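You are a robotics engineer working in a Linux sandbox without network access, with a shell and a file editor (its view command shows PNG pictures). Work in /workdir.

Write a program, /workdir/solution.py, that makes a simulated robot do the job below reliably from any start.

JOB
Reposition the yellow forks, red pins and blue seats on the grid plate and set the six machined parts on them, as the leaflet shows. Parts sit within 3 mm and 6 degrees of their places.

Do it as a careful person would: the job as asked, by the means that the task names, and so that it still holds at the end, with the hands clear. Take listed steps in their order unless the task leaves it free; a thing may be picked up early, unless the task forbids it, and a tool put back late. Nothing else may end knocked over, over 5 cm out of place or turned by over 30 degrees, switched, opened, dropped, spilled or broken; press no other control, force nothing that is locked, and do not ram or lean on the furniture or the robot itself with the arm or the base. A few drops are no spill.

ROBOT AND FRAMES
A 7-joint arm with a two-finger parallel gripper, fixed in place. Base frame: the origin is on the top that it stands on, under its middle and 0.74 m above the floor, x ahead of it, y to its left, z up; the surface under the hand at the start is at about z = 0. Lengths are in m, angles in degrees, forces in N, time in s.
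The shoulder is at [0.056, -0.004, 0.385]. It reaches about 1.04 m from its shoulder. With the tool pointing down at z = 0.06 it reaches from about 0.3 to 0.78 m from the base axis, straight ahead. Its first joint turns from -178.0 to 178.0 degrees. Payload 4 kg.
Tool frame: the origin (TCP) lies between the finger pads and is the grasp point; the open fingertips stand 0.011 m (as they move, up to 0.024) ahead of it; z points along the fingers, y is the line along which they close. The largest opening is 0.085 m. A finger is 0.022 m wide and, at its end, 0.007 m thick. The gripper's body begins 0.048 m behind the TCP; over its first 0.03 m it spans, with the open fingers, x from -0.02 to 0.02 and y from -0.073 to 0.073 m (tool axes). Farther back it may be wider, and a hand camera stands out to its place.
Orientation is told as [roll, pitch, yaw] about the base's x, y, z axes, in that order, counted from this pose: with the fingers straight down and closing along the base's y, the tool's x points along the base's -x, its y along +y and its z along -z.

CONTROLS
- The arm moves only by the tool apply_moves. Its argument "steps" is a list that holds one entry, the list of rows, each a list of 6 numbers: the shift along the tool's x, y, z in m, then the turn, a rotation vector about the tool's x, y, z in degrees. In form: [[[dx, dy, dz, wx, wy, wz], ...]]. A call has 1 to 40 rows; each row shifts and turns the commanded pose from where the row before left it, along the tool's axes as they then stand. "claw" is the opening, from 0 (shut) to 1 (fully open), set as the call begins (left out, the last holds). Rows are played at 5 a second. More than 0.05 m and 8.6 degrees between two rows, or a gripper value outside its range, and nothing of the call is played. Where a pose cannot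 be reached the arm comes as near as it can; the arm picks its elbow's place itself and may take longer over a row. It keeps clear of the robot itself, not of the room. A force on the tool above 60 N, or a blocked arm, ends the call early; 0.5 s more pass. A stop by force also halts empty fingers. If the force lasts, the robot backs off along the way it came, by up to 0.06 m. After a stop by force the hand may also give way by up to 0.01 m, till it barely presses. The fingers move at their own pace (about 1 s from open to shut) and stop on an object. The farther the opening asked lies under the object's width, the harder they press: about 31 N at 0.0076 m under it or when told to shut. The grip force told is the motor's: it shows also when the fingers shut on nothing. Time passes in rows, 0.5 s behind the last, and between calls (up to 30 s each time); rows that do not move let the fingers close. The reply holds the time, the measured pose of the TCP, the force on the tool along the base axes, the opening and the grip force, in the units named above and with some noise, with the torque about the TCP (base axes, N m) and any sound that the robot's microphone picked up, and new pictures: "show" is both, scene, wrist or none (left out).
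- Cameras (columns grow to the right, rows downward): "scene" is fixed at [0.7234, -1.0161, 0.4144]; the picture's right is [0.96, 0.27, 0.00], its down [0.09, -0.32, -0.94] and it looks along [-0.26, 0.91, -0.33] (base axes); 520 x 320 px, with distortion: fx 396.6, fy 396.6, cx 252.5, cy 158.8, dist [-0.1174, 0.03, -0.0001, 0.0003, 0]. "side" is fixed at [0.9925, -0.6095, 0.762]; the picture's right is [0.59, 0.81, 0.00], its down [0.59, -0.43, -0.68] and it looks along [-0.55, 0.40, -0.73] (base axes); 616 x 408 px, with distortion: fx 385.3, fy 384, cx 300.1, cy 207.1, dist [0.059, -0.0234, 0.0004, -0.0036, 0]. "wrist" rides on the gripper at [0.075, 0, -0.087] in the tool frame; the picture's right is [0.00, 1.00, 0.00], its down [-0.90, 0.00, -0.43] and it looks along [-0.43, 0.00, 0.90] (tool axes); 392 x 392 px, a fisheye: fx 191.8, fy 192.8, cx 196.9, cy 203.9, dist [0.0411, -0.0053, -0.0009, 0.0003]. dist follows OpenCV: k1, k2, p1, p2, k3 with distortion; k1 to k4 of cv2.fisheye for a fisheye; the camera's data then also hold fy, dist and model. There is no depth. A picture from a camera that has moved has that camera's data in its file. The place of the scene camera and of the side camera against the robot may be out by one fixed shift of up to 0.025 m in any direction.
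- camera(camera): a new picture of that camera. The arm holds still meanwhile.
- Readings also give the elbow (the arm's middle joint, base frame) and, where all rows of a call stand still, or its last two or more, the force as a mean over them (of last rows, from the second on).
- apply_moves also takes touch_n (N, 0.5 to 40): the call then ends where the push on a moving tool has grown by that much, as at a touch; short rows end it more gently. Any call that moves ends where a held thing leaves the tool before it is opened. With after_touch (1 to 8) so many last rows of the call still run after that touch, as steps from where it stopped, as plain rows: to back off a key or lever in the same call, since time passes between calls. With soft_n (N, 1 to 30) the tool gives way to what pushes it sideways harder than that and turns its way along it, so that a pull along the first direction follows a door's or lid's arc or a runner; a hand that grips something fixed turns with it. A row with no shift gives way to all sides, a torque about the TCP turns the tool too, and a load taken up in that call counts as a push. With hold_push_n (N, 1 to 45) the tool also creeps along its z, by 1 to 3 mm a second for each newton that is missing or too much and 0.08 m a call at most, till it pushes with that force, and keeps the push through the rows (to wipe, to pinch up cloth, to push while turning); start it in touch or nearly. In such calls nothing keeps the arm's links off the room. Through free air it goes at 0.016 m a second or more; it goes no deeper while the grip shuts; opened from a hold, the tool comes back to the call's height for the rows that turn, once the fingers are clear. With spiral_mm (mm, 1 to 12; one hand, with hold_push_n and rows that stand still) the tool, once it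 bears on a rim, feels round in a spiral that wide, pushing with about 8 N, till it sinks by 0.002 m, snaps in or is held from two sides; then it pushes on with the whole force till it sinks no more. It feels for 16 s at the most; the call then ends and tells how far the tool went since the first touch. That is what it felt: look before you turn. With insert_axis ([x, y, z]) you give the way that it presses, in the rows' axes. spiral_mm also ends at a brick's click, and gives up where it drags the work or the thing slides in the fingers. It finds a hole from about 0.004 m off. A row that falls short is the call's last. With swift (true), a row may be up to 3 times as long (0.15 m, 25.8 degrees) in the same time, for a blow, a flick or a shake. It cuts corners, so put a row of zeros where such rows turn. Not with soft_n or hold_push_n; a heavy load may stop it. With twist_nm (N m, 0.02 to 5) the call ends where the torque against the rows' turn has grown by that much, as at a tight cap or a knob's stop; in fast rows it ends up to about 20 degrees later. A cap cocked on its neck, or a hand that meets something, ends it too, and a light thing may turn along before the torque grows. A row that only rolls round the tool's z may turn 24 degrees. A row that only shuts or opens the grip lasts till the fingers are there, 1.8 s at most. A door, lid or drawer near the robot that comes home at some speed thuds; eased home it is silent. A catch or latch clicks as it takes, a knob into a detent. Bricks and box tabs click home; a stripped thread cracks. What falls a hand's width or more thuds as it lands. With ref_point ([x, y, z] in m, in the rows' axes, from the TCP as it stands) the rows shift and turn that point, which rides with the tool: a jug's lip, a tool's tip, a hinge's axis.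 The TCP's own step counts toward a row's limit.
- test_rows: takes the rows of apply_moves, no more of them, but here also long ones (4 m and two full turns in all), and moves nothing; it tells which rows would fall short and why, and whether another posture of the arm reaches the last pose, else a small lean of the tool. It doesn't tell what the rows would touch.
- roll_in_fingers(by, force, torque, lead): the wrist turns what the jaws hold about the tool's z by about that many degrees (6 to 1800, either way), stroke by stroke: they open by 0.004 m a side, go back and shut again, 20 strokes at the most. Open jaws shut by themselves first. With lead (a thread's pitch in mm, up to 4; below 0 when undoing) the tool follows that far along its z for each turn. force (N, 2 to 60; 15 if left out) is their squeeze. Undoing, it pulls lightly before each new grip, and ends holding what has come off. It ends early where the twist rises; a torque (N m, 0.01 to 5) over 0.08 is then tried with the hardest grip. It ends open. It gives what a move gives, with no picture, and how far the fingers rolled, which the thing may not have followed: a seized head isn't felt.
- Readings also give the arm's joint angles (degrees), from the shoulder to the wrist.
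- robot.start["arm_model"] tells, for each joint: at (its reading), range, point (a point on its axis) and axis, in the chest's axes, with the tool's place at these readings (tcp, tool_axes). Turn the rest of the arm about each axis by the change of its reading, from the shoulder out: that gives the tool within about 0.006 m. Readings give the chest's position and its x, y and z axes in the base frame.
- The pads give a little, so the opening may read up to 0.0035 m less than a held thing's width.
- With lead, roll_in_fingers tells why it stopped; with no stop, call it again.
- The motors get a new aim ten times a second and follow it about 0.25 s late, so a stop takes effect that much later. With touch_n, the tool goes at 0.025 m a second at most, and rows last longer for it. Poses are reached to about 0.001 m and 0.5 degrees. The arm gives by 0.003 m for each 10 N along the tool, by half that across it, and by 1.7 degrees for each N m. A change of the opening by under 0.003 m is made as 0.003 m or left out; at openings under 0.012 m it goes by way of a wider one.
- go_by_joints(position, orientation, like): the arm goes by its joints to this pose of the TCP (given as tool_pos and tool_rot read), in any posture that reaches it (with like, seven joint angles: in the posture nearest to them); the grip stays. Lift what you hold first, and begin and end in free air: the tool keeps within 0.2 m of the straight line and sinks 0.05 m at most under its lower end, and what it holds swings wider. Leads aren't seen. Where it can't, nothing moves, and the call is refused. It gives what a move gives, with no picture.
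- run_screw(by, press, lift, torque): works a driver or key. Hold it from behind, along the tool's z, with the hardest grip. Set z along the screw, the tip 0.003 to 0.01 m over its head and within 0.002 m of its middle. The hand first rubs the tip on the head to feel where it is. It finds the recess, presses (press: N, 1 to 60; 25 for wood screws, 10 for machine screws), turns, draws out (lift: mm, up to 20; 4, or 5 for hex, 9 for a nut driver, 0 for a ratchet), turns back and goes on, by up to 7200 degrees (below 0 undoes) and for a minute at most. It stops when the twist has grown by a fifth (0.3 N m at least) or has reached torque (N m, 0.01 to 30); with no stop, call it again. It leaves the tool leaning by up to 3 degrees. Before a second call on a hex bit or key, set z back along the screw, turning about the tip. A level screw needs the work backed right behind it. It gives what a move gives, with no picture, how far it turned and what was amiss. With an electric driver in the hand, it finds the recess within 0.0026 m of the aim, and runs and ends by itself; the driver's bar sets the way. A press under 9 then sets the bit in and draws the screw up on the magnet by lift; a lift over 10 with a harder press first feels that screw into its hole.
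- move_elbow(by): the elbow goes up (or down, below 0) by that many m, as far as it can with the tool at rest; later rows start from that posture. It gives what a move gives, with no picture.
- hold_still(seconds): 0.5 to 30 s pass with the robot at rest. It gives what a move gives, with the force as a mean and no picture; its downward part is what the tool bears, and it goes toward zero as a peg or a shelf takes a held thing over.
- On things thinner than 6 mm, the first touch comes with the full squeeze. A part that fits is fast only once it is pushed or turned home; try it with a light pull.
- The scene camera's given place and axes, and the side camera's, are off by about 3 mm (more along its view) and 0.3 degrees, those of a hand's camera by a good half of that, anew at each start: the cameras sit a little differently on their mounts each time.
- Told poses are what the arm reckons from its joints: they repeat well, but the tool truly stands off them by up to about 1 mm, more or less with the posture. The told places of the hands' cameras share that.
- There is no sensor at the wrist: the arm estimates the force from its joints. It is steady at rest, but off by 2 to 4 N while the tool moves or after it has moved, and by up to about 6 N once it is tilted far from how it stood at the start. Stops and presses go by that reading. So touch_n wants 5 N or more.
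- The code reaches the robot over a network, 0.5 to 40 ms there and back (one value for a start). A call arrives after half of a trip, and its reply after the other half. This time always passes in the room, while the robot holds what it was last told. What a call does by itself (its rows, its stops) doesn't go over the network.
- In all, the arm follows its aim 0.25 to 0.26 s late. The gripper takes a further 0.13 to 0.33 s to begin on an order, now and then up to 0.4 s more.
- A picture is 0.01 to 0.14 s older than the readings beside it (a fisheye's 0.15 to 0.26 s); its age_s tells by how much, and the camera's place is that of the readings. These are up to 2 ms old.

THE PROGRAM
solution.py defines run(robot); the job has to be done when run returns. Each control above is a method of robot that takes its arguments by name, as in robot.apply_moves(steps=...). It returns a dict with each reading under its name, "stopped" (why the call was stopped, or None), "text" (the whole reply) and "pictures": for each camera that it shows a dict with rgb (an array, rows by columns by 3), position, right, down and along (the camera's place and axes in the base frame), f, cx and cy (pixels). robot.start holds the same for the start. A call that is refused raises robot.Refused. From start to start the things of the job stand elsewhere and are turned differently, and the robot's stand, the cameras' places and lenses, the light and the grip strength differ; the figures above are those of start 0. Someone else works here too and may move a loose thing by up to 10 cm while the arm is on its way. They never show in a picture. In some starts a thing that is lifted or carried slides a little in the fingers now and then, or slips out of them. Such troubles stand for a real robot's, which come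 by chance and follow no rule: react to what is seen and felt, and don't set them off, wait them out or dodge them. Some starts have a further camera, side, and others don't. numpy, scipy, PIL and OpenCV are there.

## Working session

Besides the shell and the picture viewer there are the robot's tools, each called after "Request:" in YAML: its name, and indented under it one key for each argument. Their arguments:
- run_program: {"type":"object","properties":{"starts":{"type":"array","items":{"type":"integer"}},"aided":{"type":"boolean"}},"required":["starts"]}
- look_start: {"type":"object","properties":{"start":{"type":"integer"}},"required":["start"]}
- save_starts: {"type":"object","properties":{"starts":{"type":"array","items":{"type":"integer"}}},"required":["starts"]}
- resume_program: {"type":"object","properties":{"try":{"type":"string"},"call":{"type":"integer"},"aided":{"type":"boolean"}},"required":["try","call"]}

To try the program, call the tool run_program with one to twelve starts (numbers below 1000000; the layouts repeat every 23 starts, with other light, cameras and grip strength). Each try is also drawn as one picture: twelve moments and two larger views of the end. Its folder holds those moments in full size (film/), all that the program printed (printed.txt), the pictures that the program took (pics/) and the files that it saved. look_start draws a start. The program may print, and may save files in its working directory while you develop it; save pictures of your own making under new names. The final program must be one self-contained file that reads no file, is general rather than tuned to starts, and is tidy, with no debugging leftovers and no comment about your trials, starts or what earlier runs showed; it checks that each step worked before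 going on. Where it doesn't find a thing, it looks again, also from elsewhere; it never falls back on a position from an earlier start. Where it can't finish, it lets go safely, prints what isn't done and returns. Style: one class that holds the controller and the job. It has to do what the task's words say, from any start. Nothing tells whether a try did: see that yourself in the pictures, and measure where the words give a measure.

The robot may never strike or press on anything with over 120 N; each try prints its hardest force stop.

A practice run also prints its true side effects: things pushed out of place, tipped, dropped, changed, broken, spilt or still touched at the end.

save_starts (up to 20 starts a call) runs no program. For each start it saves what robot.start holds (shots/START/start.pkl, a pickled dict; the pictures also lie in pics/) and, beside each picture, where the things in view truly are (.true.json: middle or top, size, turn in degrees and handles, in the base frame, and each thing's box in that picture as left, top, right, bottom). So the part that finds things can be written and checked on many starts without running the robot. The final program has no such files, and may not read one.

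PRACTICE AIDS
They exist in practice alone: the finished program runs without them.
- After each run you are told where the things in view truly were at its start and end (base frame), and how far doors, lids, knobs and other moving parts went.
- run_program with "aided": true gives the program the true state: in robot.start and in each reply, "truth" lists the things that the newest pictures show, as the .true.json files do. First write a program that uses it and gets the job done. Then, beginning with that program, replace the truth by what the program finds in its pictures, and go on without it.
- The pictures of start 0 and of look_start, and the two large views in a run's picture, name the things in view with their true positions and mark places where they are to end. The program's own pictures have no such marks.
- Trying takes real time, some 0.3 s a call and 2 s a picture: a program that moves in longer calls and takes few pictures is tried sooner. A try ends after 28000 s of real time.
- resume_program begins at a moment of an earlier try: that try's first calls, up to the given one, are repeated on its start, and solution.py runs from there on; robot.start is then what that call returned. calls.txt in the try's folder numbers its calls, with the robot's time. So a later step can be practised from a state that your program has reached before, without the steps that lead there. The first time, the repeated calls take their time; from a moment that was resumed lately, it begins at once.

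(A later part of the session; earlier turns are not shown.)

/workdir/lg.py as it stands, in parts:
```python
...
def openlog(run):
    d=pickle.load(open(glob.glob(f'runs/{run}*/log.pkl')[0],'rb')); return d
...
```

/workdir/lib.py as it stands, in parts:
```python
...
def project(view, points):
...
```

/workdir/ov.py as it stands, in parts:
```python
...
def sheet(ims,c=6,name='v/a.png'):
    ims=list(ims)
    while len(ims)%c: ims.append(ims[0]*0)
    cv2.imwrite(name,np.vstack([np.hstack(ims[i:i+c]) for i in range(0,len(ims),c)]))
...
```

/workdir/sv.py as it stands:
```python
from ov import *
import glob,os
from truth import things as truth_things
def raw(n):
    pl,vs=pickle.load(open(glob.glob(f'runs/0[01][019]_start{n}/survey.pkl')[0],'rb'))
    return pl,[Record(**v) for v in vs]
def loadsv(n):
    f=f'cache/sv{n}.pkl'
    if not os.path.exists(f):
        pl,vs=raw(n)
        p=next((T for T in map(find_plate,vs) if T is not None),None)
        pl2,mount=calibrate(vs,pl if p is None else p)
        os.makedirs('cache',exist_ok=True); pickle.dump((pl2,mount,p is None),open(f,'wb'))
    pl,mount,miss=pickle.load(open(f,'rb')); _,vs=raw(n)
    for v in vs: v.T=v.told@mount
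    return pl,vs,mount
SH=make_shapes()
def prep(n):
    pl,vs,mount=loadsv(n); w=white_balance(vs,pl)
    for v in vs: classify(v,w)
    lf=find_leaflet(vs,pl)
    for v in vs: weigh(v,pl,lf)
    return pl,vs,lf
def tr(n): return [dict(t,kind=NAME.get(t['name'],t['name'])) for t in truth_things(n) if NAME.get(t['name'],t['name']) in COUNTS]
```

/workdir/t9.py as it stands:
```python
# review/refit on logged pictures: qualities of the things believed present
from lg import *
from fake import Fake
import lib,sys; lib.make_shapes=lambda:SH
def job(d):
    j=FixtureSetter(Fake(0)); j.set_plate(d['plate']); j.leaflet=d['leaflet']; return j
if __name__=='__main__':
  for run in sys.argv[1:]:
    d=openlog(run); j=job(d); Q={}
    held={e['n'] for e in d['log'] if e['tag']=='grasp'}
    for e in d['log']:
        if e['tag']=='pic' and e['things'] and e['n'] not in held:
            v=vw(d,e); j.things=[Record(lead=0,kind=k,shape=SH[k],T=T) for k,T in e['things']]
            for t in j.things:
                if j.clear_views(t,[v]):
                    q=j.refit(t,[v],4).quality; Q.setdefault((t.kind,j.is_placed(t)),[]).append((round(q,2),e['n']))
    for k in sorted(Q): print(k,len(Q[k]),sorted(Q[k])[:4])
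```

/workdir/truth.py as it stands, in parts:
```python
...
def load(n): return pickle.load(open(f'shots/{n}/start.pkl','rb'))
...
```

```bash
cd /workdir && cat x_dbg.py x_drop.py dl.sh odd.sh ed.py; ls runs | tail -30; grep -n "" runs/032_start136/dbg.txt | tail -80 | cut -c1-200
```

```text
def run(robot):
    import pickle,time,traceback,sys
    np.set_printoptions(precision=1,suppress=True,linewidth=200)
    LOG=[]; JL=[]; out=open('dbg.txt','w'); ST={}; DROP=0; SIDE=0; RNG=np.random.default_rng(int(abs(robot.start['tool_pos'][0])*1e4)+1)
    class Proxy:
        Refused=robot.Refused; start=robot.start; n=0
        def __getattr__(s,k):
            def f(**a):
                Proxy.n+=1
                if DROP and k=='apply_moves' and j.held is not None and ST.get('drop') is not None:
                    rows=a['steps'][0]; ST['drop']-=len(rows)
                    if ST['drop']<=0:
                        cut=len(rows)+ST['drop']; ST['drop']=None
                        if cut>0: Proxy.n+=1; robot.apply_moves(**dict(a,steps=[rows[:cut]]))
                        r=robot.apply_moves(steps=[[[0.0]*6]],claw=min(1,j.opening/0.085+0.12)); r=robot.apply_moves(steps=[[[0.0]*6]],claw=0.0); Proxy.n+=1
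                        say('DROPPED',j.held.kind,np.array(r['tool_pos'])*1e3); return dict(r,stopped='the held thing left the tool')
                try: r=getattr(robot,k)(**a)
                except robot.Refused as e: say('REFUSED',k,str(e)[:30],j.joints,np.array(a.get('like',0))); raise
                if r.get('stopped') and 'as was asked' not in str(r['stopped']): say('STOP',k,str(r['stopped'])[:90])
                if 'short' in r.get('text',''): say('SHORT',r['text'][:200].replace('\n',' '))
                if 'sound' in r.get('text',''): say('SOUND',[l for l in r['text'].split('\n') if 'sound' in l])
                if k=='go_by_joints' and abs(np.array(r['joint angles'])-a['like']).max()>8: say('POSTURE',np.array(r['joint angles']),np.array(a['like']))
                if 'joint angles' in r: JL.append((Proxy.n,k,a,r['joint angles'],r['tool_pos'],r['tool_rot'],r.get('stopped'),r.get('force')))
                if r.get('truth'): ST['truth']=r['truth']
                return r
            return f
    def say(*a): print('[%d t%.0f]'%(Proxy.n,j.reading['time_s']),*a,file=out,flush=True)
    def terr(kind,shape,T):
        c=carry(T,shape.middle); tt=[t for t in ST.get('truth',[]) if 'centre' in t and kind.split()[-1] in t['name']]
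        if not tt: return ''
        t=min(tt,key=lambda t:np.linalg.norm(c-t['centre'])); return 'err %s tilt %.0f/%s'%((c-t['centre'])*1e3,angle_between(T[:3,2],Z),t.get('tilt'))
    def slim(view): return {a:b for a,b in vars(view).items() if a not in('maps','image','evidence','usable','level')}
    def keep(tag,kind,T,view,**k): LOG.append(dict(tag=tag,n=Proxy.n,kind=kind,T=T,view=slim(view),truth=ST.get('truth'),**k))
    class J(FixtureSetter):
        def picture(s):
            v=FixtureSetter.picture(s); keep('pic',None,None,v,things=[(t.kind,t.T) for t in s.things]); return v
        def confirm(s,thing,view,*a,**k):
            T0=thing.T; f=s.refit(thing,[view],anew=not s.is_placed(thing)); keep('confirm',thing.kind,T0,view,others=[(t.kind,t.T) for t in s.things if t is not thing])
            say('confirm',thing.kind,'q %.2f moved %.1f %.1f'%(f.quality,np.linalg.norm(carry(f.T,thing.shape.middle)-carry(T0,thing.shape.middle))*1e3,twist(f.T,T0)),terr(thing.kind,thing.shape,f.T),'PLACED'*s.is_placed(f),'lead %.2f'%f.lead if f.lead<1 else '')
            return FixtureSetter.confirm(s,thing,view,*a,**k)
        def pick(s,thing,move):
            say('PICK',thing.kind,thing.T[:3,3]*1e3,'tilt %.0f w %.0f open %d ->'%(angle_between(move.pick[:3,2],-Z),move.width*1e3,move.opening*1e3),getattr(move.place,'holes','bench'),'tilt %.0f'%angle_between((move.goal@move.hold)[:3,2],-Z))
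            ST['drop']=None; FixtureSetter.pick(s,thing,move)
            if DROP and RNG.random()<DROP: ST['drop']=int(RNG.integers(1,11))
        def measure_grasp(s,view,trust):
            g=s.grasp; keep('grasp',s.held.kind,s.tool@g,view,picked=s.picked,gripped=s.gripped); FixtureSetter.measure_grasp(s,view,trust); m=s.held.shape.middle
            say('grasp w %.1f'%(s.opening*1e3),(carry(s.grasp,m)-carry(g,m))*1e3,np.degrees(rotation_vector(s.grasp[:3,:3]@g[:3,:3].T)),terr(s.held.kind,s.held.shape,s.tool@s.grasp))
        def push_home(s,home,depth):
            t=s.reading['time_s']; r=FixtureSetter.push_home(s,home,depth)
            say('push',r,'%.1fs'%(s.reading['time_s']-t),(s.tool-home)[:3,3]*1e3,'F',np.array(s.reading['force'])); return r
        def lower(s,goal):
            t=s.held; FixtureSetter.lower(s,goal); say('lowered',goal[:3,3]*1e3,(s.tool@pose(p=BACK_OFF*Z)-goal)[:3,3]*1e3)
        def search(s,*a,**k):
            say('SEARCH',s.missing()); FixtureSetter.search(s,*a,**k); say('searched; missing',s.missing())
        def recover(s,*a,**k):
            say('RECOVER',s.held and s.held.kind,s.opening); return FixtureSetter.recover(s,*a,**k)
        def drag(s,thing):
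            say('DRAG',thing.kind,thing.T[:3,3]*1e3); FixtureSetter.drag(s,thing); say('dragged')
        def take_stock(s):
            FixtureSetter.take_stock(s)
            if SIDE and RNG.random()<SIDE:
                for _ in range(3):
                    bar=[t for t in s.things if t.kind=='tie bar'][0]
                    if abs(bar.T[2,1])>0.9: break
                    say('HARNESS lays the bar on its side')
                    try: s.recover() if s.held else s.bring(bar,[Record(on_plate=None,T=shifted(T,spot)) for spot in free_spots(s.room([bar]),s.plate,3) for T in bar.shape.ways[1].T[::2]])
                    except Trouble as e: say('harness',e)
        def forget(s,thing):
            say('forget',thing.kind,thing.T[:3,3]*1e3); return FixtureSetter.forget(s,thing)
    import builtins; globals()['print']=lambda *a,**k:(builtins.print(*a,**k),k or builtins.print('***',*a,file=out,flush=True))
    j=J(Proxy()); t0=time.time(); ONLY=0
    if ONLY: j.steps=j.steps[:ONLY]; j.inspect=lambda:None
    try: j.do_job()
    except Exception: traceback.print_exc(file=sys.stdout)
    say('END real %.0f cpu %.0f'%(time.time()-t0,time.process_time()))
    if j.plate is not None:
        pickle.dump(dict(log=LOG,joints=JL,plate=j.plate,leaflet=j.leaflet,white=j.white,mount=j.mount,things=[(t.kind,t.T) for t in j.things]),open('log.pkl','wb'))
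def run(robot):
    import pickle,time,traceback,sys
    np.set_printoptions(precision=1,suppress=True,linewidth=200)
    LOG=[]; JL=[]; out=open('dbg.txt','w'); ST={}; DROP=0.3; SIDE=0; RNG=np.random.default_rng(int(abs(robot.start['tool_pos'][0])*1e4)+1)
    class Proxy:
        Refused=robot.Refused; start=robot.start; n=0
        def __getattr__(s,k):
            def f(**a):
                Proxy.n+=1
                if DROP and k=='apply_moves' and j.held is not None and ST.get('drop') is not None:
                    rows=a['steps'][0]; ST['drop']-=len(rows)
                    if ST['drop']<=0:
                        cut=len(rows)+ST['drop']; ST['drop']=None
                        if cut>0: Proxy.n+=1; robot.apply_moves(**dict(a,steps=[rows[:cut]]))
                        r=robot.apply_moves(steps=[[[0.0]*6]],claw=min(1,j.opening/0.085+0.12)); r=robot.apply_moves(steps=[[[0.0]*6]],claw=0.0); Proxy.n+=1
                        say('DROPPED',j.held.kind,np.array(r['tool_pos'])*1e3); return dict(r,stopped='the held thing left the tool')
                try: r=getattr(robot,k)(**a)
                except robot.Refused as e: say('REFUSED',k,str(e)[:30],j.joints,np.array(a.get('like',0))); raise
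                if r.get('stopped') and 'as was asked' not in str(r['stopped']): say('STOP',k,str(r['stopped'])[:90])
                if 'short' in r.get('text',''): say('SHORT',r['text'][:200].replace('\n',' '))
                if 'sound' in r.get('text',''): say('SOUND',[l for l in r['text'].split('\n') if 'sound' in l])
                if k=='go_by_joints' and abs(np.array(r['joint angles'])-a['like']).max()>8: say('POSTURE',np.array(r['joint angles']),np.array(a['like']))
                if 'joint angles' in r: JL.append((Proxy.n,k,a,r['joint angles'],r['tool_pos'],r['tool_rot'],r.get('stopped'),r.get('force')))
                if r.get('truth'): ST['truth']=r['truth']
                return r
            return f
    def say(*a): print('[%d t%.0f]'%(Proxy.n,j.reading['time_s']),*a,file=out,flush=True)
    def terr(kind,shape,T):
        c=carry(T,shape.middle); tt=[t for t in ST.get('truth',[]) if 'centre' in t and kind.split()[-1] in t['name']]
        if not tt: return ''
        t=min(tt,key=lambda t:np.linalg.norm(c-t['centre'])); return 'err %s tilt %.0f/%s'%((c-t['centre'])*1e3,angle_between(T[:3,2],Z),t.get('tilt'))
    def slim(view): return {a:b for a,b in vars(view).items() if a not in('maps','image','evidence','usable','level')}
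    def keep(tag,kind,T,view,**k): LOG.append(dict(tag=tag,n=Proxy.n,kind=kind,T=T,view=slim(view),truth=ST.get('truth'),**k))
    class J(FixtureSetter):
        def picture(s):
            v=FixtureSetter.picture(s); keep('pic',None,None,v,things=[(t.kind,t.T) for t in s.things]); return v
        def confirm(s,thing,view,*a,**k):
            T0=thing.T; f=s.refit(thing,[view],anew=not s.is_placed(thing)); keep('confirm',thing.kind,T0,view,others=[(t.kind,t.T) for t in s.things if t is not thing])
            say('confirm',thing.kind,'q %.2f moved %.1f %.1f'%(f.quality,np.linalg.norm(carry(f.T,thing.shape.middle)-carry(T0,thing.shape.middle))*1e3,twist(f.T,T0)),terr(thing.kind,thing.shape,f.T),'PLACED'*s.is_placed(f),'lead %.2f'%f.lead if f.lead<1 else '')
            return FixtureSetter.confirm(s,thing,view,*a,**k)
        def pick(s,thing,move):
            say('PICK',thing.kind,thing.T[:3,3]*1e3,'tilt %.0f w %.0f open %d ->'%(angle_between(move.pick[:3,2],-Z),move.width*1e3,move.opening*1e3),getattr(move.place,'holes','bench'),'tilt %.0f'%angle_between((move.goal@move.hold)[:3,2],-Z))
            ST['drop']=None; FixtureSetter.pick(s,thing,move)
            if DROP and RNG.random()<DROP: ST['drop']=int(RNG.integers(1,11))
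        def measure_grasp(s,view,trust):
            g=s.grasp; keep('grasp',s.held.kind,s.tool@g,view,picked=s.picked,gripped=s.gripped); FixtureSetter.measure_grasp(s,view,trust); m=s.held.shape.middle
            say('grasp w %.1f'%(s.opening*1e3),(carry(s.grasp,m)-carry(g,m))*1e3,np.degrees(rotation_vector(s.grasp[:3,:3]@g[:3,:3].T)),terr(s.held.kind,s.held.shape,s.tool@s.grasp))
        def push_home(s,home,depth):
            t=s.reading['time_s']; r=FixtureSetter.push_home(s,home,depth)
            say('push',r,'%.1fs'%(s.reading['time_s']-t),(s.tool-home)[:3,3]*1e3,'F',np.array(s.reading['force'])); return r
        def lower(s,goal):
            t=s.held; FixtureSetter.lower(s,goal); say('lowered',goal[:3,3]*1e3,(s.tool@pose(p=BACK_OFF*Z)-goal)[:3,3]*1e3)
        def search(s,*a,**k):
            say('SEARCH',s.missing()); FixtureSetter.search(s,*a,**k); say('searched; missing',s.missing())
        def recover(s,*a,**k):
            say('RECOVER',s.held and s.held.kind,s.opening); return FixtureSetter.recover(s,*a,**k)
        def drag(s,thing):
            say('DRAG',thing.kind,thing.T[:3,3]*1e3); FixtureSetter.drag(s,thing); say('dragged')
        def take_stock(s):
            FixtureSetter.take_stock(s)
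            if SIDE and RNG.random()<SIDE:
                for _ in range(3):
                    bar=[t for t in s.things if t.kind=='tie bar'][0]
                    if abs(bar.T[2,1])>0.9: break
                    say('HARNESS lays the bar on its side')
                    try: s.recover() if s.held else s.bring(bar,[Record(on_plate=None,T=shifted(T,spot)) for spot in free_spots(s.room([bar]),s.plate,3) for T in bar.shape.ways[1].T[::2]])
                    except Trouble as e: say('harness',e)
        def forget(s,thing):
            say('forget',thing.kind,thing.T[:3,3]*1e3); return FixtureSetter.forget(s,thing)
    import builtins; globals()['print']=lambda *a,**k:(builtins.print(*a,**k),k or builtins.print('***',*a,file=out,flush=True))
    j=J(Proxy()); t0=time.time(); ONLY=0
    if ONLY: j.steps=j.steps[:ONLY]; j.inspect=lambda:None
    try: j.do_job()
    except Exception: traceback.print_exc(file=sys.stdout)
    say('END real %.0f cpu %.0f'%(time.time()-t0,time.process_time()))
    if j.plate is not None:
        pickle.dump(dict(log=LOG,joints=JL,plate=j.plate,leaflet=j.leaflet,white=j.white,mount=j.mount,things=[(t.kind,t.T) for t in j.things]),open('log.pkl','wb'))
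# dl.sh run from to : log lines between two call numbers
awk -F'[][ ]' -v a=${2:-0} -v b=${3:-9999} '$1==""{n=$2} n>=a && n<=b' runs/$1*/dbg.txt | grep -v REFUSED | cut -c1-150
# unusual lines of runs
for r in "$@"; do for d in runs/$r*; do echo "== $d"; grep -E 'STOP|POSTURE|DRAG|SHORT|SOUND|\*\*\*|forget|RECOVER [a-z]|push False|END' $d/dbg.txt | cut -c1-130 | head -${N:-14}; done; done
def sub(f,a,b):
    f='/workdir/src/'+f; s=open(f).read(); assert s.count(a)==1,(f,s.count(a),a); open(f,'w').write(s.replace(a,b))
def between(f,a,b,new):
    f='/workdir/src/'+f; s=open(f).read(); i=s.index(a); k=s.index(b,i+1) if b else len(s); open(f,'w').write(s[:i]+new+s[k:])

def rep(f,a,b):
    p='/workdir/src/'+f; t=open(p).read(); assert t.count(a)==1,(f,a,t.count(a)); open(p,'w').write(t.replace(a,b))
030_start1027
030_start1028
030_start1029
030_start1030
030_start1031
030_start1032
030_start1033
030_start1034
031_start1015
031_start1023
031_start1032
031_start110
031_start111
031_start112
031_start113
031_start114
031_start239
031_start262
032_start127
032_start128
032_start129
032_start130
032_start131
032_start132
032_start133
032_start134
032_start135
032_start136
032_start137
032_start138
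102:[331 t714] PICK seat [200.7 450.1  18.9] tilt 45 w 38 open 47 -> ['F3'] tilt 45
103:[338 t720] DROPPED seat [239.1 450.  141.4]
104:*** Trying again: the seat slipped.
105:[338 t724] RECOVER seat 0.0
106:[339 t726] forget seat [200.7 450.1  18.9]
107:[341 t729] SEARCH ['seat']
108:[349 t740] searched; missing []
109:[354 t752] confirm seat q 0.69 moved 0.4 4.9 err [ 0.3 -0.6 -0.5] tilt 0/0  
110:[354 t752] PICK seat [953.3 260.4  -0.3] tilt 45 w 38 open 47 -> ['E4'] tilt 45
111:[360 t760] REFUSED go_by_joints it found no way there; nothing [ 12.4  81.6 -13.   31.8  16.5  22.5  -3.3] [ 25.4  64.   -6.5  65.3 -63.8 -24.1  12.5]
112:[361 t760] POSTURE [ 18.7  72.9  -9.9  48.3 -11.7  -0.3  -7. ] [ 18.9  72.8  -9.8  48.5 -23.6  -0.8   4.6]
113:[365 t773] grasp w 37.6 [-0.9  1.  -0.9] [0.1 0.1 0.1] err [-1.1  0.4 -0.5] tilt 1/2
114:[367 t777] push True 3.7s [-0.4  0.2  0.3] F [-5.9  4.   8.9]
115:[371 t781] confirm seat q 0.72 moved 0.7 0.6 err [-0.1 -0.4  0. ] tilt 0/0 PLACED 
116:[378 t796] confirm seat q 0.79 moved 0.1 2.5 err [-0.2 -0.2 -0.1] tilt 90/90  
117:[378 t796] PICK seat [549.2 309.   18.9] tilt 30 w 38 open 47 -> ['F3'] tilt 60
118:[386 t812] REFUSED go_by_joints it found no way there; nothing [ 48.6  64.1   0.6  61.9 -58.6   5.2  24.8] [  50.4   60.5    0.5   76.5 -106.3  -40.7   25.1]
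119:[391 t820] grasp w 37.2 [-4.7  0.3  5.4] [ 0.9 13.8  0.6] err [ 0.4 -2.6 -2. ] tilt 14/4
120:[394 t829] REFUSED go_by_joints it found no way there; nothing [ 23.7  48.9  -0.6  95.9 -86.1  -8.3  86.6] [ -3.6  45.8   0.  100.2 -30.6  73.9 158.2]
121:[398 t837] grasp w 37.2 [ 0.2 -0.  -4. ] [ -0.6 -13.2  -0.3] err [ 1.  -0.9 -0.4] tilt 13/10
122:[401 t847] REFUSED go_by_joints it found no way there; nothing [ 23.7  49.2  -4.9 101.  -81.8  -3.8  85.7] [  57.8   52.6    0.   101.6 -140.   -78.3   19.3]
123:[405 t855] grasp w 36.7 [-2.3  0.1  4.3] [ 0.7 12.6  0.7] err [ 0.9 -2.3 -1.4] tilt 13/6
124:[408 t864] REFUSED go_by_joints it found no way there; nothing [ 27.2  46.6   0.6 101.2 -80.1  -2.9  84.8] [ -3.8  45.9   0.  100.1 -30.8  74.6 158.7]
125:[412 t871] grasp w 36.7 [ 0.8 -0.1 -3.3] [-0.7 -6.8 -0.8] err [ 0.3 -0.3  0.5] tilt 7/7
126:[414 t875] grasp w 36.7 [-0.5  0.1  0.4] [0.1 0.2 0.1] err [ 0.5 -0.6 -0.6] tilt 0/1
127:[416 t879] push True 4.3s [-0.2  0.3  0.3] F [ 1.8 -3.7  7. ]
128:[420 t883] confirm seat q 0.84 moved 0.5 0.5 err [-0.1 -0.3  0. ] tilt 0/0 PLACED 
129:[425 t896] confirm seat q 0.83 moved 0.5 0.9 err [-0.5 -0.4 -0.1] tilt 90/90  
130:[425 t896] PICK seat [175.  441.4  18.9] tilt 45 w 38 open 47 -> ['G4'] tilt 45
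131:[431 t904] REFUSED go_by_joints it found no way there; nothing [ 109.1   45.3   -0.5  114.  -115.2  -51.2   26.6] [ 69.1  48.1  -0.2 107.  -51.8  11.1  17.3]
132:[437 t913] DROPPED seat [324.5  78.9 117.8]
133:*** Trying again: the seat slipped.
134:[437 t916] RECOVER seat 0.0
135:[438 t918] forget seat [175.  441.4  18.9]
136:[440 t921] SEARCH ['seat']
137:[448 t934] searched; missing []
138:[452 t949] confirm pillow block q 0.08 moved 4.6 4.3 err [14.1 51.7 -0.2] tilt 0/0  
139:[452 t949] forget pillow block [858.6 313.3  -0.3]
140:[452 t949] SEARCH ['pillow block']
141:[456 t955] searched; missing []
142:[460 t963] confirm pillow block q 0.80 moved 0.2 0.1 err [-0.3 -0.  -0.1] tilt 0/0  
143:[460 t963] PICK pillow block [848.7 262.   -0.3] tilt 22 w 36 open 46 -> ['A1', 'B1'] tilt 23
144:[469 t976] DROPPED pillow block [649.3 241.7 117.5]
145:*** Trying again: the pillow block slipped.
146:[469 t979] RECOVER pillow block 0.0
147:[470 t981] forget pillow block [848.7 262.   -0.3]
148:[472 t984] SEARCH ['pillow block']
149:[478 t992] forget pin [619.9 254.6   6.9]
150:[478 t992] forget pin [679.9 254.6   6.9]
151:[510 t1072] searched; missing ['pin', 'pin']
152:[510 t1072] SEARCH ['pin', 'pin']
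153:[548 t1165] searched; missing ['pin', 'pin']
154:[548 t1165] SEARCH ['pin', 'pin']
155:[590 t1251] searched; missing ['pin', 'pin']
156:[590 t1251] SEARCH ['pin', 'pin']
157:[630 t1332] searched; missing ['pin', 'pin']
158:[630 t1332] SEARCH ['pin', 'pin']
159:[670 t1416] searched; missing ['pin']
160:[670 t1416] SEARCH ['pin']
161:[708 t1503] forget pin [619.9 254.6   6.9]
162:[708 t1503] searched; missing ['pin', 'pin']
163:[708 t1503] SEARCH ['pin', 'pin']
164:[750 t1589] searched; missing ['pin', 'pin']
165:[750 t1589] SEARCH ['pin', 'pin']
166:[790 t1670] searched; missing ['pin', 'pin']
167:[790 t1670] SEARCH ['pin', 'pin']
168:[829 t1742] forget pin [620.3 253.7   6.7]
169:[829 t1742] searched; missing ['pin', 'pin']
170:[829 t1742] SEARCH ['pin', 'pin']
171:[871 t1829] forget pin [679.8 254.3   6.7]
172:[871 t1829] searched; missing ['pin', 'pin']
173:[871 t1829] SEARCH ['pin', 'pin']
174:[911 t1906] searched; missing ['pin', 'pin']
175:[911 t1906] SEARCH ['pin', 'pin']
176:[951 t1992] searched; missing ['pin', 'pin']
177:[951 t1992] SEARCH ['pin', 'pin']
178:[990 t2069] searched; missing ['pin', 'pin']
179:*** Stopping: a pin is nowhere to be seen.
180:*** Not done: pin at A1, pin at B1, pillow block at A1-B1, tie bar at C1-D2, shaft at A3-C4, brass bush at E4, steel bush at F3, nylon bush at G4.
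181:[991 t2074] END real 3149 cpu 392
```

```bash
cd /workdir && ls runs/032_start136 | head; cat lg.py t16.py t38.py t45.py; python3 - <<'E'
import pickle,numpy as np
np.set_printoptions(precision=4,suppress=True)
d=pickle.load(open('runs/032_start136/log.pkl','rb'))
for k,T in d['things']:
    if k in('pillow block','pin'): print(k,T[:3,3],T[:3,2],T[:3,0])
tr=[e['truth'] for e in d['log'] if e['n']>=472 and e['n']<=480][-1]
for t in tr:
    if 'pillow' in t['name'] or 'pin' in t['name']: print({a:b for a,b in t.items() if a!='box'})
E
```

```text
calls.txt
dbg.txt
film
film.png
log.pkl
pics
printed.txt
solution.py
from sv import *
def openlog(run):
    d=pickle.load(open(glob.glob(f'runs/{run}*/log.pkl')[0],'rb')); return d
def vw(d,e):
    v=Record(**e['view']); classify(v,d['white']); weigh(v,d['plate'],d['leaflet']); return v
def show(run,ns,N=300,c=4,fit=True):
    d=openlog(run); ims=[]
    for e in d['log']:
        if e['n'] in ns and e['tag']!='pic':
            v=vw(d,e); T=e['T']; q=0
            if fit and e['tag']=='confirm':
                f=fitted(e['kind'],SH[e['kind']],T,[v],6,[(SH[k],t) for k,t in e['others'] if np.linalg.norm((t-T)[:3,3])<0.12]); T,q=f.T,f.quality
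            if fit and e['tag']=='grasp': T,q=fit_pose(SH[e['kind']],T,[v],(4,0.5,4,1.2,6,1.2),v.tool[:3,:3],6)
            ims.append(overlay(SH[e['kind']],T,v,N,txt='%d %s %.2f'%(e['n'],e['tag'],q)))
    sheet(ims,c)
if __name__=='__main__':
    import sys; show(sys.argv[1],list(map(int,sys.argv[2:])),400,3)
from t9 import *
def put_at(j,T,w,q=None):
    q=postures(T)[0][0][np.argmin(postures(T)[1][0])] if q is None else q
    j.reading=dict(j.reading,tool_pos=T[:3,3],tool_rot=Rotation.from_matrix(T[:3,:3]@DOWN).as_euler('xyz',degrees=True),gripper_width=w); j.reading['joint angles']=q
def state(run,n):
    d=openlog(run); j=job(d); j.walls=wall_heights(map_grid(),j.plate,j.leaflet); e=[e for e in d['log'] if e['n']==n and e['tag']=='confirm'][0]
    t=Record(lead=0,kind=e['kind'],shape=SH[e['kind']],T=e['T']); j.things=[Record(lead=0,kind=k,shape=SH[k],T=T) for k,T in e['others']]+[t]; put_at(j,e['view']['tool'],e['view']['opening']); return j,t
if __name__=='__main__':
    np.set_printoptions(precision=2)
    j,t=state('015_start7',72); c,m=j.plan(t,j.open_places(),15)
    put_at(j,shifted(m.pick,0.018*Z),m.width); j.held=t; j.grasp=inverse(m.hold); goal=shifted(m.goal@m.hold,0.025*Z)
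    room=j.room(); pts=j.load_points(); lifts=np.array([0, 0.025, 0.05, 0.08, 0.12, 0.16, 0.21, 0.27, 0.34])
    for T in (j.tool,goal):
        q,s=postures(shifted(T,lifts[:,None]*Z)); print(q[0].round(),s.T,[[way_clear(room,q[k,w],q[k,w],pts) for k in range(9)] for w in (0,1)])
# t38.py run n... : whole pictures (any tag) with the believed thing drawn in
from t16 import *
import sys
d=openlog(sys.argv[1]); ims=[]
for n in sys.argv[2:]:
    whole=n.endswith('w'); n=int(n.rstrip('w'))
    es=[e for e in d['log'] if e['n']==n]; e=([e for e in es if e['tag']!='pic'] or es)[0]; v=vw(d,e)
    if whole or e['T'] is None:
        im=(255*(v.rgb[...,::-1]/255.)**0.75).astype(np.uint8).copy(); cv2.putText(im,str(n),(3,14),0,0.5,(255,255,255),1); ims.append(im)
    else: ims.append(overlay(SH[e['kind']],e['T'],v,392,txt='%d %s'%(n,e['tag'])))
sheet(ims,min(4,len(ims)))
# replay every search for a kind in a run: what discover would find after 2..4 views
from t16 import *
import sys,re
run=sys.argv[1]; d=openlog(run); L=open(glob.glob('runs/'+run+'*/dbg.txt')[0]).read().split('\n')
for i,l in enumerate(L):
    m=re.match(r'\[(\d+) t\d+\] SEARCH (.*)',l)
    if not m or sys.argv[2] not in m[2]: continue
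    a=int(m[1]); b=next((int(re.match(r'\[(\d+)',x)[1]) for x in L[i+1:] if 'searched' in x),None)
    es=[e for e in d['log'] if e['tag']=='pic' and a<=e['n']<=b][:5]
    j=job(d); known=[make_thing(k,SH[k],T) for k,T in es[-1]['things']]; want=eval(m[2])
    fg=[x for x in L[:i] if 'forget' in x][-1]; spot=np.array([float(x) for x in fg.split('[')[-1].rstrip(']').split()])*[1e-3,1e-3,0]
    tt=[t for e in es for t in e['truth'] or [] if NAME.get(t['name'],t['name']) in want and 'centre' in t]
    views=[j.squared(vw(d,e)) for e in es]; s='%d:'%a
    for k in range(2,len(views)+1):
        F=recognise(SH,want,known,views[:k],j.plate,j.leaflet,spot,0.2)
        s+=' | '+', '.join('%s q%.2f c%.2f err %.0f'%(f.kind[:5],f.quality,f.colour,min([np.linalg.norm(carry(f.T,f.shape.middle)-t['centre'])*1e3 for t in tt],default=-1)) for f in F)
    print(s,flush=True)
pin [0.5599 0.2546 0.0069] [0. 0. 1.] [-1.      0.0002  0.    ]
pin [0.4999 0.1946 0.0069] [0. 0. 1.] [-0.4998  0.8661  0.    ]
pillow block [ 0.2299 -0.1549  0.027 ] [-0.0978 -0.8768 -0.4708] [ 0.9774 -0.1738  0.1206]
{'name': 'red locating pin', 'centre': [0.62, 0.255, 0.031], 'size': [0.024, 0.024, 0.047], 'yaw': -100.0, 'tilt': 0, 'foot_top_z': [0.007, 0.054]}
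{'name': 'red locating pin', 'centre': [0.68, 0.255, 0.031], 'size': [0.024, 0.024, 0.047], 'yaw': 10.0, 'tilt': 0, 'foot_top_z': [0.007, 0.054]}
{'name': 'red locating pin', 'centre': [0.56, 0.255, 0.031], 'size': [0.024, 0.024, 0.047], 'yaw': -127.0, 'tilt': 0, 'foot_top_z': [0.007, 0.054]}
{'name': 'red locating pin', 'centre': [0.5, 0.194, 0.031], 'size': [0.024, 0.024, 0.047], 'yaw': 86.0, 'tilt': 0, 'foot_top_z': [0.007, 0.054]}
{'name': 'pillow block', 'centre': [0.65, 0.254, 0.058], 'size': [0.084, 0.032, 0.044], 'yaw': -180.0, 'tilt': 0, 'foot_top_z': [0.036, 0.08]}
```

```bash
cd /workdir && export OMP_NUM_THREADS=1 OPENBLAS_NUM_THREADS=1 && cat t9.py sv.py ov.py | head -80; grep -vE 'REFUSED' runs/032_start130/dbg.txt | tail -70 | cut -c1-140
```

```text
# review/refit on logged pictures: qualities of the things believed present
from lg import *
from fake import Fake
import lib,sys; lib.make_shapes=lambda:SH
def job(d):
    j=FixtureSetter(Fake(0)); j.set_plate(d['plate']); j.leaflet=d['leaflet']; return j
if __name__=='__main__':
  for run in sys.argv[1:]:
    d=openlog(run); j=job(d); Q={}
    held={e['n'] for e in d['log'] if e['tag']=='grasp'}
    for e in d['log']:
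        if e['tag']=='pic' and e['things'] and e['n'] not in held:
            v=vw(d,e); j.things=[Record(lead=0,kind=k,shape=SH[k],T=T) for k,T in e['things']]
            for t in j.things:
                if j.clear_views(t,[v]):
                    q=j.refit(t,[v],4).quality; Q.setdefault((t.kind,j.is_placed(t)),[]).append((round(q,2),e['n']))
    for k in sorted(Q): print(k,len(Q[k]),sorted(Q[k])[:4])
from ov import *
import glob,os
from truth import things as truth_things
def raw(n):
    pl,vs=pickle.load(open(glob.glob(f'runs/0[01][019]_start{n}/survey.pkl')[0],'rb'))
    return pl,[Record(**v) for v in vs]
def loadsv(n):
    f=f'cache/sv{n}.pkl'
    if not os.path.exists(f):
        pl,vs=raw(n)
        p=next((T for T in map(find_plate,vs) if T is not None),None)
        pl2,mount=calibrate(vs,pl if p is None else p)
        os.makedirs('cache',exist_ok=True); pickle.dump((pl2,mount,p is None),open(f,'wb'))
    pl,mount,miss=pickle.load(open(f,'rb')); _,vs=raw(n)
    for v in vs: v.T=v.told@mount
    return pl,vs,mount
SH=make_shapes()
def prep(n):
    pl,vs,mount=loadsv(n); w=white_balance(vs,pl)
    for v in vs: classify(v,w)
    lf=find_leaflet(vs,pl)
    for v in vs: weigh(v,pl,lf)
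    return pl,vs,lf
def tr(n): return [dict(t,kind=NAME.get(t['name'],t['name'])) for t in truth_things(n) if NAME.get(t['name'],t['name']) in COUNTS]
from lib import *
import pickle
np.set_printoptions(precision=4,suppress=True,linewidth=170)
def overlay(shape,T,view,N=300,half=None,txt='',match=True):
    c=carry(T,shape.middle); ext=np.ptp(shape.edges[:,0],axis=0).max()
    u=project(view,c); h=(half or ext*0.68)/np.linalg.norm(c-view.T[:3,3])*view.f[0]*1.1; k=N/2/h
    im=cv2.warpAffine(view.rgb[...,::-1].copy(),np.array([[k,0,N/2-k*u[0]],[0,k,N/2-k*u[1]]]),(N,N),flags=cv2.INTER_CUBIC)
    im=(255*(im/255.)**0.7).astype(np.uint8)
    m=match_edges(shape,T,view,1.5)
    for p,w,mn,o in zip(m.pixels,m.weight,m.main,m.off):
        q=((p-u)*k+N/2)*16; col=(255,0,255) if mn else (255,255,0)
        if mn and (w<0.5 or abs(o)>0.8): col=(0,0,255)
        cv2.circle(im,tuple(q.astype(int)),16,col,-1,cv2.LINE_AA,4)
    cv2.putText(im,txt,(3,14),0,0.45,(255,255,255),1); return im
def sheet(ims,c=6,name='v/a.png'):
    ims=list(ims)
    while len(ims)%c: ims.append(ims[0]*0)
    cv2.imwrite(name,np.vstack([np.hstack(ims[i:i+c]) for i in range(0,len(ims),c)]))
NAME={'yellow fork':'fork','red locating pin':'pin','blue seat':'seat','brass shaft':'shaft','black tie bar':'tie bar'}
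[493 t1087] SEARCH ['nylon bush']
[504 t1114] searched; missing []
[504 t1114] DRAG nylon bush [535.8 -45.    0. ]
[512 t1151] dragged
[512 t1151] forget nylon bush [535.8 -45.    0. ]
[512 t1151] SEARCH ['nylon bush']
[555 t1244] searched; missing ['nylon bush']
[555 t1244] SEARCH ['nylon bush']
[566 t1279] searched; missing []
[566 t1279] DRAG nylon bush [537.1 -45.7   0. ]
[574 t1320] dragged
[574 t1320] forget nylon bush [537.1 -45.7   0. ]
[574 t1320] SEARCH ['nylon bush']
[609 t1416] searched; missing ['nylon bush']
[609 t1416] SEARCH ['nylon bush']
[620 t1442] searched; missing []
[620 t1442] DRAG nylon bush [536.2 -45.6   0. ]
[628 t1484] dragged
[628 t1484] forget nylon bush [536.2 -45.6   0. ]
[628 t1484] SEARCH ['nylon bush']
[665 t1581] searched; missing ['nylon bush']
[665 t1581] SEARCH ['nylon bush']
[676 t1609] searched; missing []
[676 t1609] DRAG nylon bush [536.8 -45.3   0. ]
[684 t1649] dragged
[684 t1649] forget nylon bush [536.8 -45.3   0. ]
[684 t1649] SEARCH ['nylon bush']
[697 t1672] searched; missing []
[699 t1689] confirm nylon bush q 0.22 moved 11.2 7.1 err [200.9  83.4 -16.2] tilt 84/0  lead 0.06
[699 t1689] forget nylon bush [501.7 187.1  33.8]
[699 t1689] SEARCH ['nylon bush']
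[737 t1768] searched; missing ['nylon bush']
[737 t1768] SEARCH ['nylon bush']
[748 t1798] searched; missing []
[748 t1798] DRAG nylon bush [536.7 -45.    0. ]
[756 t1834] dragged
[756 t1834] forget nylon bush [536.7 -45.    0. ]
[756 t1834] SEARCH ['nylon bush']
[799 t1927] searched; missing ['nylon bush']
[799 t1927] SEARCH ['nylon bush']
[810 t1962] searched; missing []
[810 t1962] DRAG nylon bush [536.3 -45.3   0. ]
[818 t1995] dragged
[818 t1995] forget nylon bush [536.3 -45.3   0. ]
[818 t1995] SEARCH ['nylon bush']
[861 t2083] searched; missing ['nylon bush']
[861 t2083] SEARCH ['nylon bush']
[872 t2117] searched; missing []
[872 t2117] DRAG nylon bush [536.5 -45.2   0. ]
[880 t2153] dragged
[880 t2153] forget nylon bush [536.5 -45.2   0. ]
[880 t2153] SEARCH ['nylon bush']
[923 t2246] searched; missing ['nylon bush']
[923 t2246] SEARCH ['nylon bush']
[934 t2278] searched; missing []
[934 t2278] DRAG nylon bush [536.3 -45.2   0. ]
[942 t2319] dragged
[942 t2319] forget nylon bush [536.3 -45.2   0. ]
[942 t2319] SEARCH ['nylon bush']
[985 t2407] searched; missing ['nylon bush']
[985 t2407] SEARCH ['nylon bush']
[996 t2442] searched; missing []
[996 t2442] DRAG nylon bush [536.2 -44.5   0. ]
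[1004 t2483] dragged
[1004 t2483] forget nylon bush [536.2 -44.5   0. ]
[1004 t2483] SEARCH ['nylon bush']
[1047 t2579] searched; missing ['nylon bush']
*** Stopping: the nylon bush would not go on.
*** Not done: nylon bush at G4.
[1048 t2589] END real 3883 cpu 899
```

```bash
cd /workdir && export OMP_NUM_THREADS=1 OPENBLAS_NUM_THREADS=1 && grep -vE 'REFUSED' runs/032_start130/dbg.txt | awk -F'[][ ]' '$1==""{n=$2} n>=380 && n<=495' | cut -c1-140; cat > t57.py <<'E'
# t57.py run x y z n... : pictures with a point marked (mm)
from t16 import *
import sys
d=openlog(sys.argv[1]); p=np.array(sys.argv[2:5],float)*1e-3; ims=[]
a,b=map(int,sys.argv[5:7])
for e in d['log']:
    if e['tag']=='pic' and a<=e['n']<=b:
        v=Record(**e['view']); u=project(v,p[None])[0]
        if not (20<u[0]<372 and 20<u[1]<372): continue
        im=(255*(v.rgb[...,::-1]/255.)**0.75).astype(np.uint8).copy(); cv2.circle(im,tuple(np.round(u).astype(int)),26,(255,0,255),1); cv2.putText(im,str(e['n']),(3,14),0,0.5,(255,255,255),1); ims.append(im)
sheet(ims[:int(sys.argv[7]) if len(sys.argv)>7 else 4],min(4,len(ims)))
E
rm -f v/a.png; python3 t57.py 032_start130 536 -45 20 493 504
```

```text
[380 t776] DROPPED nylon bush [177.2  76.1 107.5]
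*** Trying again: the nylon bush slipped.
[380 t780] RECOVER nylon bush 0.0
[381 t781] forget nylon bush [ -5.  265.9  -0. ]
[383 t784] SEARCH ['nylon bush']
[397 t815] POSTURE [ 41.7  10.8  -0.5 138.9 -79.7  -1.3 -82.5] [ 43.6  10.7   1.6 138.8 -89.6  -0.9 -72.7]
[429 t876] searched; missing ['nylon bush']
[429 t876] SEARCH ['nylon bush']
[440 t908] searched; missing []
[440 t908] forget nylon bush [536.1 -45.5   0. ]
[440 t908] SEARCH ['nylon bush']
[449 t945] searched; missing []
[451 t954] confirm nylon bush q 0.33 moved 2.5 5.1 err [170.5 -16.9 -16.2] tilt 84/0  lead 0.08
[455 t977] confirm nylon bush q 0.24 moved 0.4 2.5 err [170.9 -16.9 -16.2] tilt 84/0  lead 0.05
[455 t977] forget nylon bush [460.5  39.9  33.8]
[455 t977] SEARCH ['nylon bush']
[493 t1087] searched; missing ['nylon bush']
[493 t1087] SEARCH ['nylon bush']
```

View /workdir/v/a.png

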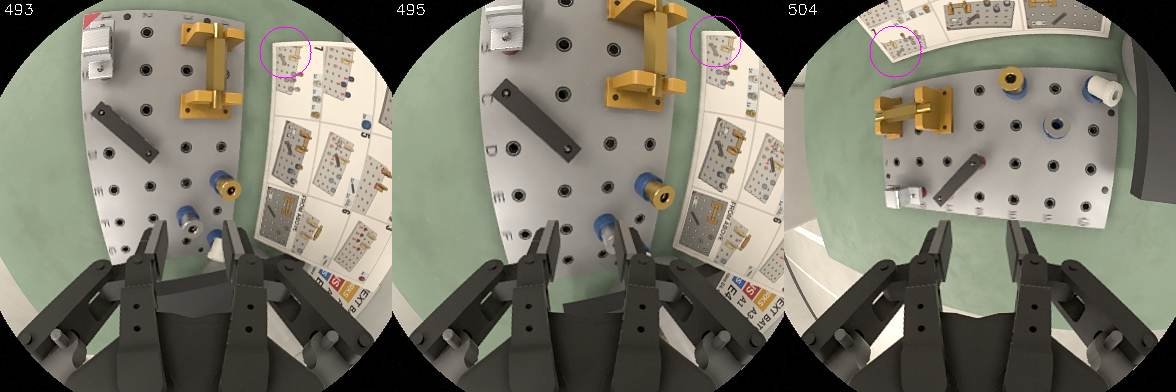

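```bash
cd /workdir && export OMP_NUM_THREADS=1 OPENBLAS_NUM_THREADS=1 && grep -vE 'REFUSED' runs/032_start134/dbg.txt | cut -c1-140 | head -60; cat t48.py
```

```text
[36 t100] confirm fork q 0.85 moved 1.2 0.1 err [-0.6 -0.9 -0.2] tilt 90/90  
[36 t100] PICK fork [582.7  61.3  22. ] tilt 30 w 68 open 78 -> ['A3', 'A4'] tilt 60
[43 t108] DROPPED fork [608.7  26.5 106. ]
*** Trying again: the fork slipped.
[43 t114] RECOVER fork 0.0
[44 t116] forget fork [582.7  61.3  22. ]
[46 t119] SEARCH ['fork']
[54 t130] searched; missing []
[60 t150] confirm fork q 0.79 moved 1.9 1.2 err [-0.3 -0.9 -2.1] tilt 91/90  
[60 t150] PICK fork [599.6  60.3  20.9] tilt 54 w 68 open 78 -> ['A3', 'A4'] tilt 38
[74 t170] DROPPED fork [369.8 294.9 240.9]
*** Trying again: the fork slipped.
[74 t174] RECOVER fork 0.0
[75 t176] forget fork [599.6  60.3  20.9]
[77 t179] SEARCH ['fork']
[125 t263] searched; missing ['fork']
[129 t282] confirm fork q 0.85 moved 1.1 0.1 err [ 0.3  0.2 -0.8] tilt 0/0  
[129 t282] PICK fork [700.3 205.    6.5] tilt 0 w 68 open 78 -> ['C3', 'C4'] tilt 0
[137 t298] grasp w 68.0 [-0.7  0.1  0.4] [0.2 0.  0.1] err [ 0.3 -0.2  0.4] tilt 0/0
[139 t302] push True 4.1s [0.  0.1 0.3] F [-2.4 -0.4  4.8]
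[143 t306] confirm fork q 0.67 moved 0.8 0.1 err [ 0.2 -0.2 -0.5] tilt 0/0 PLACED 
[143 t306] SEARCH ['fork']
[153 t323] searched; missing []
[153 t323] forget fork [575.  375.2  26.3]
[153 t323] SEARCH ['fork']
[202 t418] searched; missing ['fork']
[202 t418] SEARCH ['fork']
[210 t437] searched; missing []
[210 t437] DRAG fork [575.5 376.1  23.8]
[218 t472] dragged
[218 t472] forget fork [575.5 376.1  23.8]
[218 t472] SEARCH ['fork']
[230 t497] searched; missing []
[230 t497] forget fork [539.1 387.1  30.7]
[230 t497] SEARCH ['fork']
[238 t513] searched; missing []
[238 t513] DRAG fork [538.8 388.1  32. ]
[246 t539] dragged
[246 t539] forget fork [538.8 388.1  32. ]
[246 t539] SEARCH ['fork']
[254 t554] searched; missing []
[254 t554] forget fork [530.9 388.8  31.4]
[254 t554] SEARCH ['fork']
[260 t565] searched; missing []
[260 t565] DRAG fork [530.8 389.2  31.8]
[268 t592] dragged
[268 t592] forget fork [530.8 389.2  31.8]
[268 t592] SEARCH ['fork']
[276 t609] searched; missing []
[276 t609] DRAG fork [530.9 389.8  32.2]
[284 t635] dragged
[284 t635] forget fork [530.9 389.8  32.2]
[284 t635] SEARCH ['fork']
[292 t651] searched; missing []
[292 t651] DRAG fork [530.6 389.5  32.6]
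[300 t677] dragged
[300 t677] forget fork [530.6 389.5  32.6]
[300 t677] SEARCH ['fork']
[308 t694] searched; missing []
[308 t694] DRAG fork [530.3 389.3  32.4]
# real slips per kind of grip
import glob,re,collections
C=collections.defaultdict(lambda:[0,0,0,0])
for g in sorted(glob.glob('runs/0[2-9]*_*/dbg.txt')):
    cur=None; inj=False
    for l in open(g):
        m=re.search(r'PICK (.*?) \[.*tilt (\d+) w (\d+)',l)
        if m: cur=(m[1],int(m[3]),'steep' if int(m[2])<30 else 'flat'); C[cur][0]+=1; inj=False
        elif 'DROPPED' in l: inj=True
        elif 'slipped' in l and cur and not inj: C[cur][1]+=1; cur=None
        elif 'grip on' in l and cur: C[cur][2]+=1; cur=None
        elif 'push False' in l and cur: C[cur][3]+=1
for k in sorted(C): print(k,'picks %d slips %d failed grips %d failed pushes %d'%tuple(C[k]))
```

```bash
cd /workdir && export OMP_NUM_THREADS=1 OPENBLAS_NUM_THREADS=1 && rm -f v/a.png; python3 t57.py 032_start134 575 375 25 200 232 8; python3 t48.py
```

```text
('brass bush', 34, 'steep') picks 59 slips 3 failed grips 1 failed pushes 0
('fork', 14, 'flat') picks 6 slips 1 failed grips 0 failed pushes 0
('fork', 14, 'steep') picks 52 slips 3 failed grips 0 failed pushes 1
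('fork', 68, 'flat') picks 106 slips 14 failed grips 5 failed pushes 1
('fork', 68, 'steep') picks 112 slips 5 failed grips 5 failed pushes 3
('fork', 80, 'flat') picks 16 slips 3 failed grips 2 failed pushes 0
('fork', 80, 'steep') picks 8 slips 0 failed grips 0 failed pushes 0
('nylon bush', 28, 'flat') picks 3 slips 0 failed grips 2 failed pushes 0
('nylon bush', 34, 'flat') picks 19 slips 2 failed grips 0 failed pushes 0
('nylon bush', 34, 'steep') picks 41 slips 1 failed grips 0 failed pushes 0
('pillow block', 32, 'flat') picks 10 slips 1 failed grips 0 failed pushes 0
('pillow block', 32, 'steep') picks 44 slips 2 failed grips 0 failed pushes 0
('pillow block', 36, 'flat') picks 12 slips 0 failed grips 1 failed pushes 0
('pillow block', 36, 'steep') picks 3 slips 0 failed grips 0 failed pushes 0
('pin', 24, 'flat') picks 16 slips 0 failed grips 0 failed pushes 1
('pin', 24, 'steep') picks 341 slips 20 failed grips 3 failed pushes 1
('pin', 46, 'steep') picks 13 slips 0 failed grips 0 failed pushes 0
('seat', 38, 'flat') picks 89 slips 4 failed grips 0 failed pushes 4
('seat', 38, 'steep') picks 175 slips 7 failed grips 3 failed pushes 1
('shaft', 24, 'flat') picks 18 slips 2 failed grips 0 failed pushes 0
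('shaft', 28, 'flat') picks 3 slips 0 failed grips 0 failed pushes 0
('shaft', 28, 'steep') picks 98 slips 3 failed grips 0 failed pushes 0
('steel bush', 28, 'flat') picks 6 slips 0 failed grips 3 failed pushes 0
('steel bush', 34, 'flat') picks 23 slips 0 failed grips 0 failed pushes 0
('steel bush', 34, 'steep') picks 40 slips 2 failed grips 2 failed pushes 1
('tie bar', 15, 'flat') picks 10 slips 2 failed grips 0 failed pushes 0
('tie bar', 22, 'flat') picks 27 slips 1 failed grips 0 failed pushes 0
('tie bar', 22, 'steep') picks 41 slips 3 failed grips 1 failed pushes 0
```

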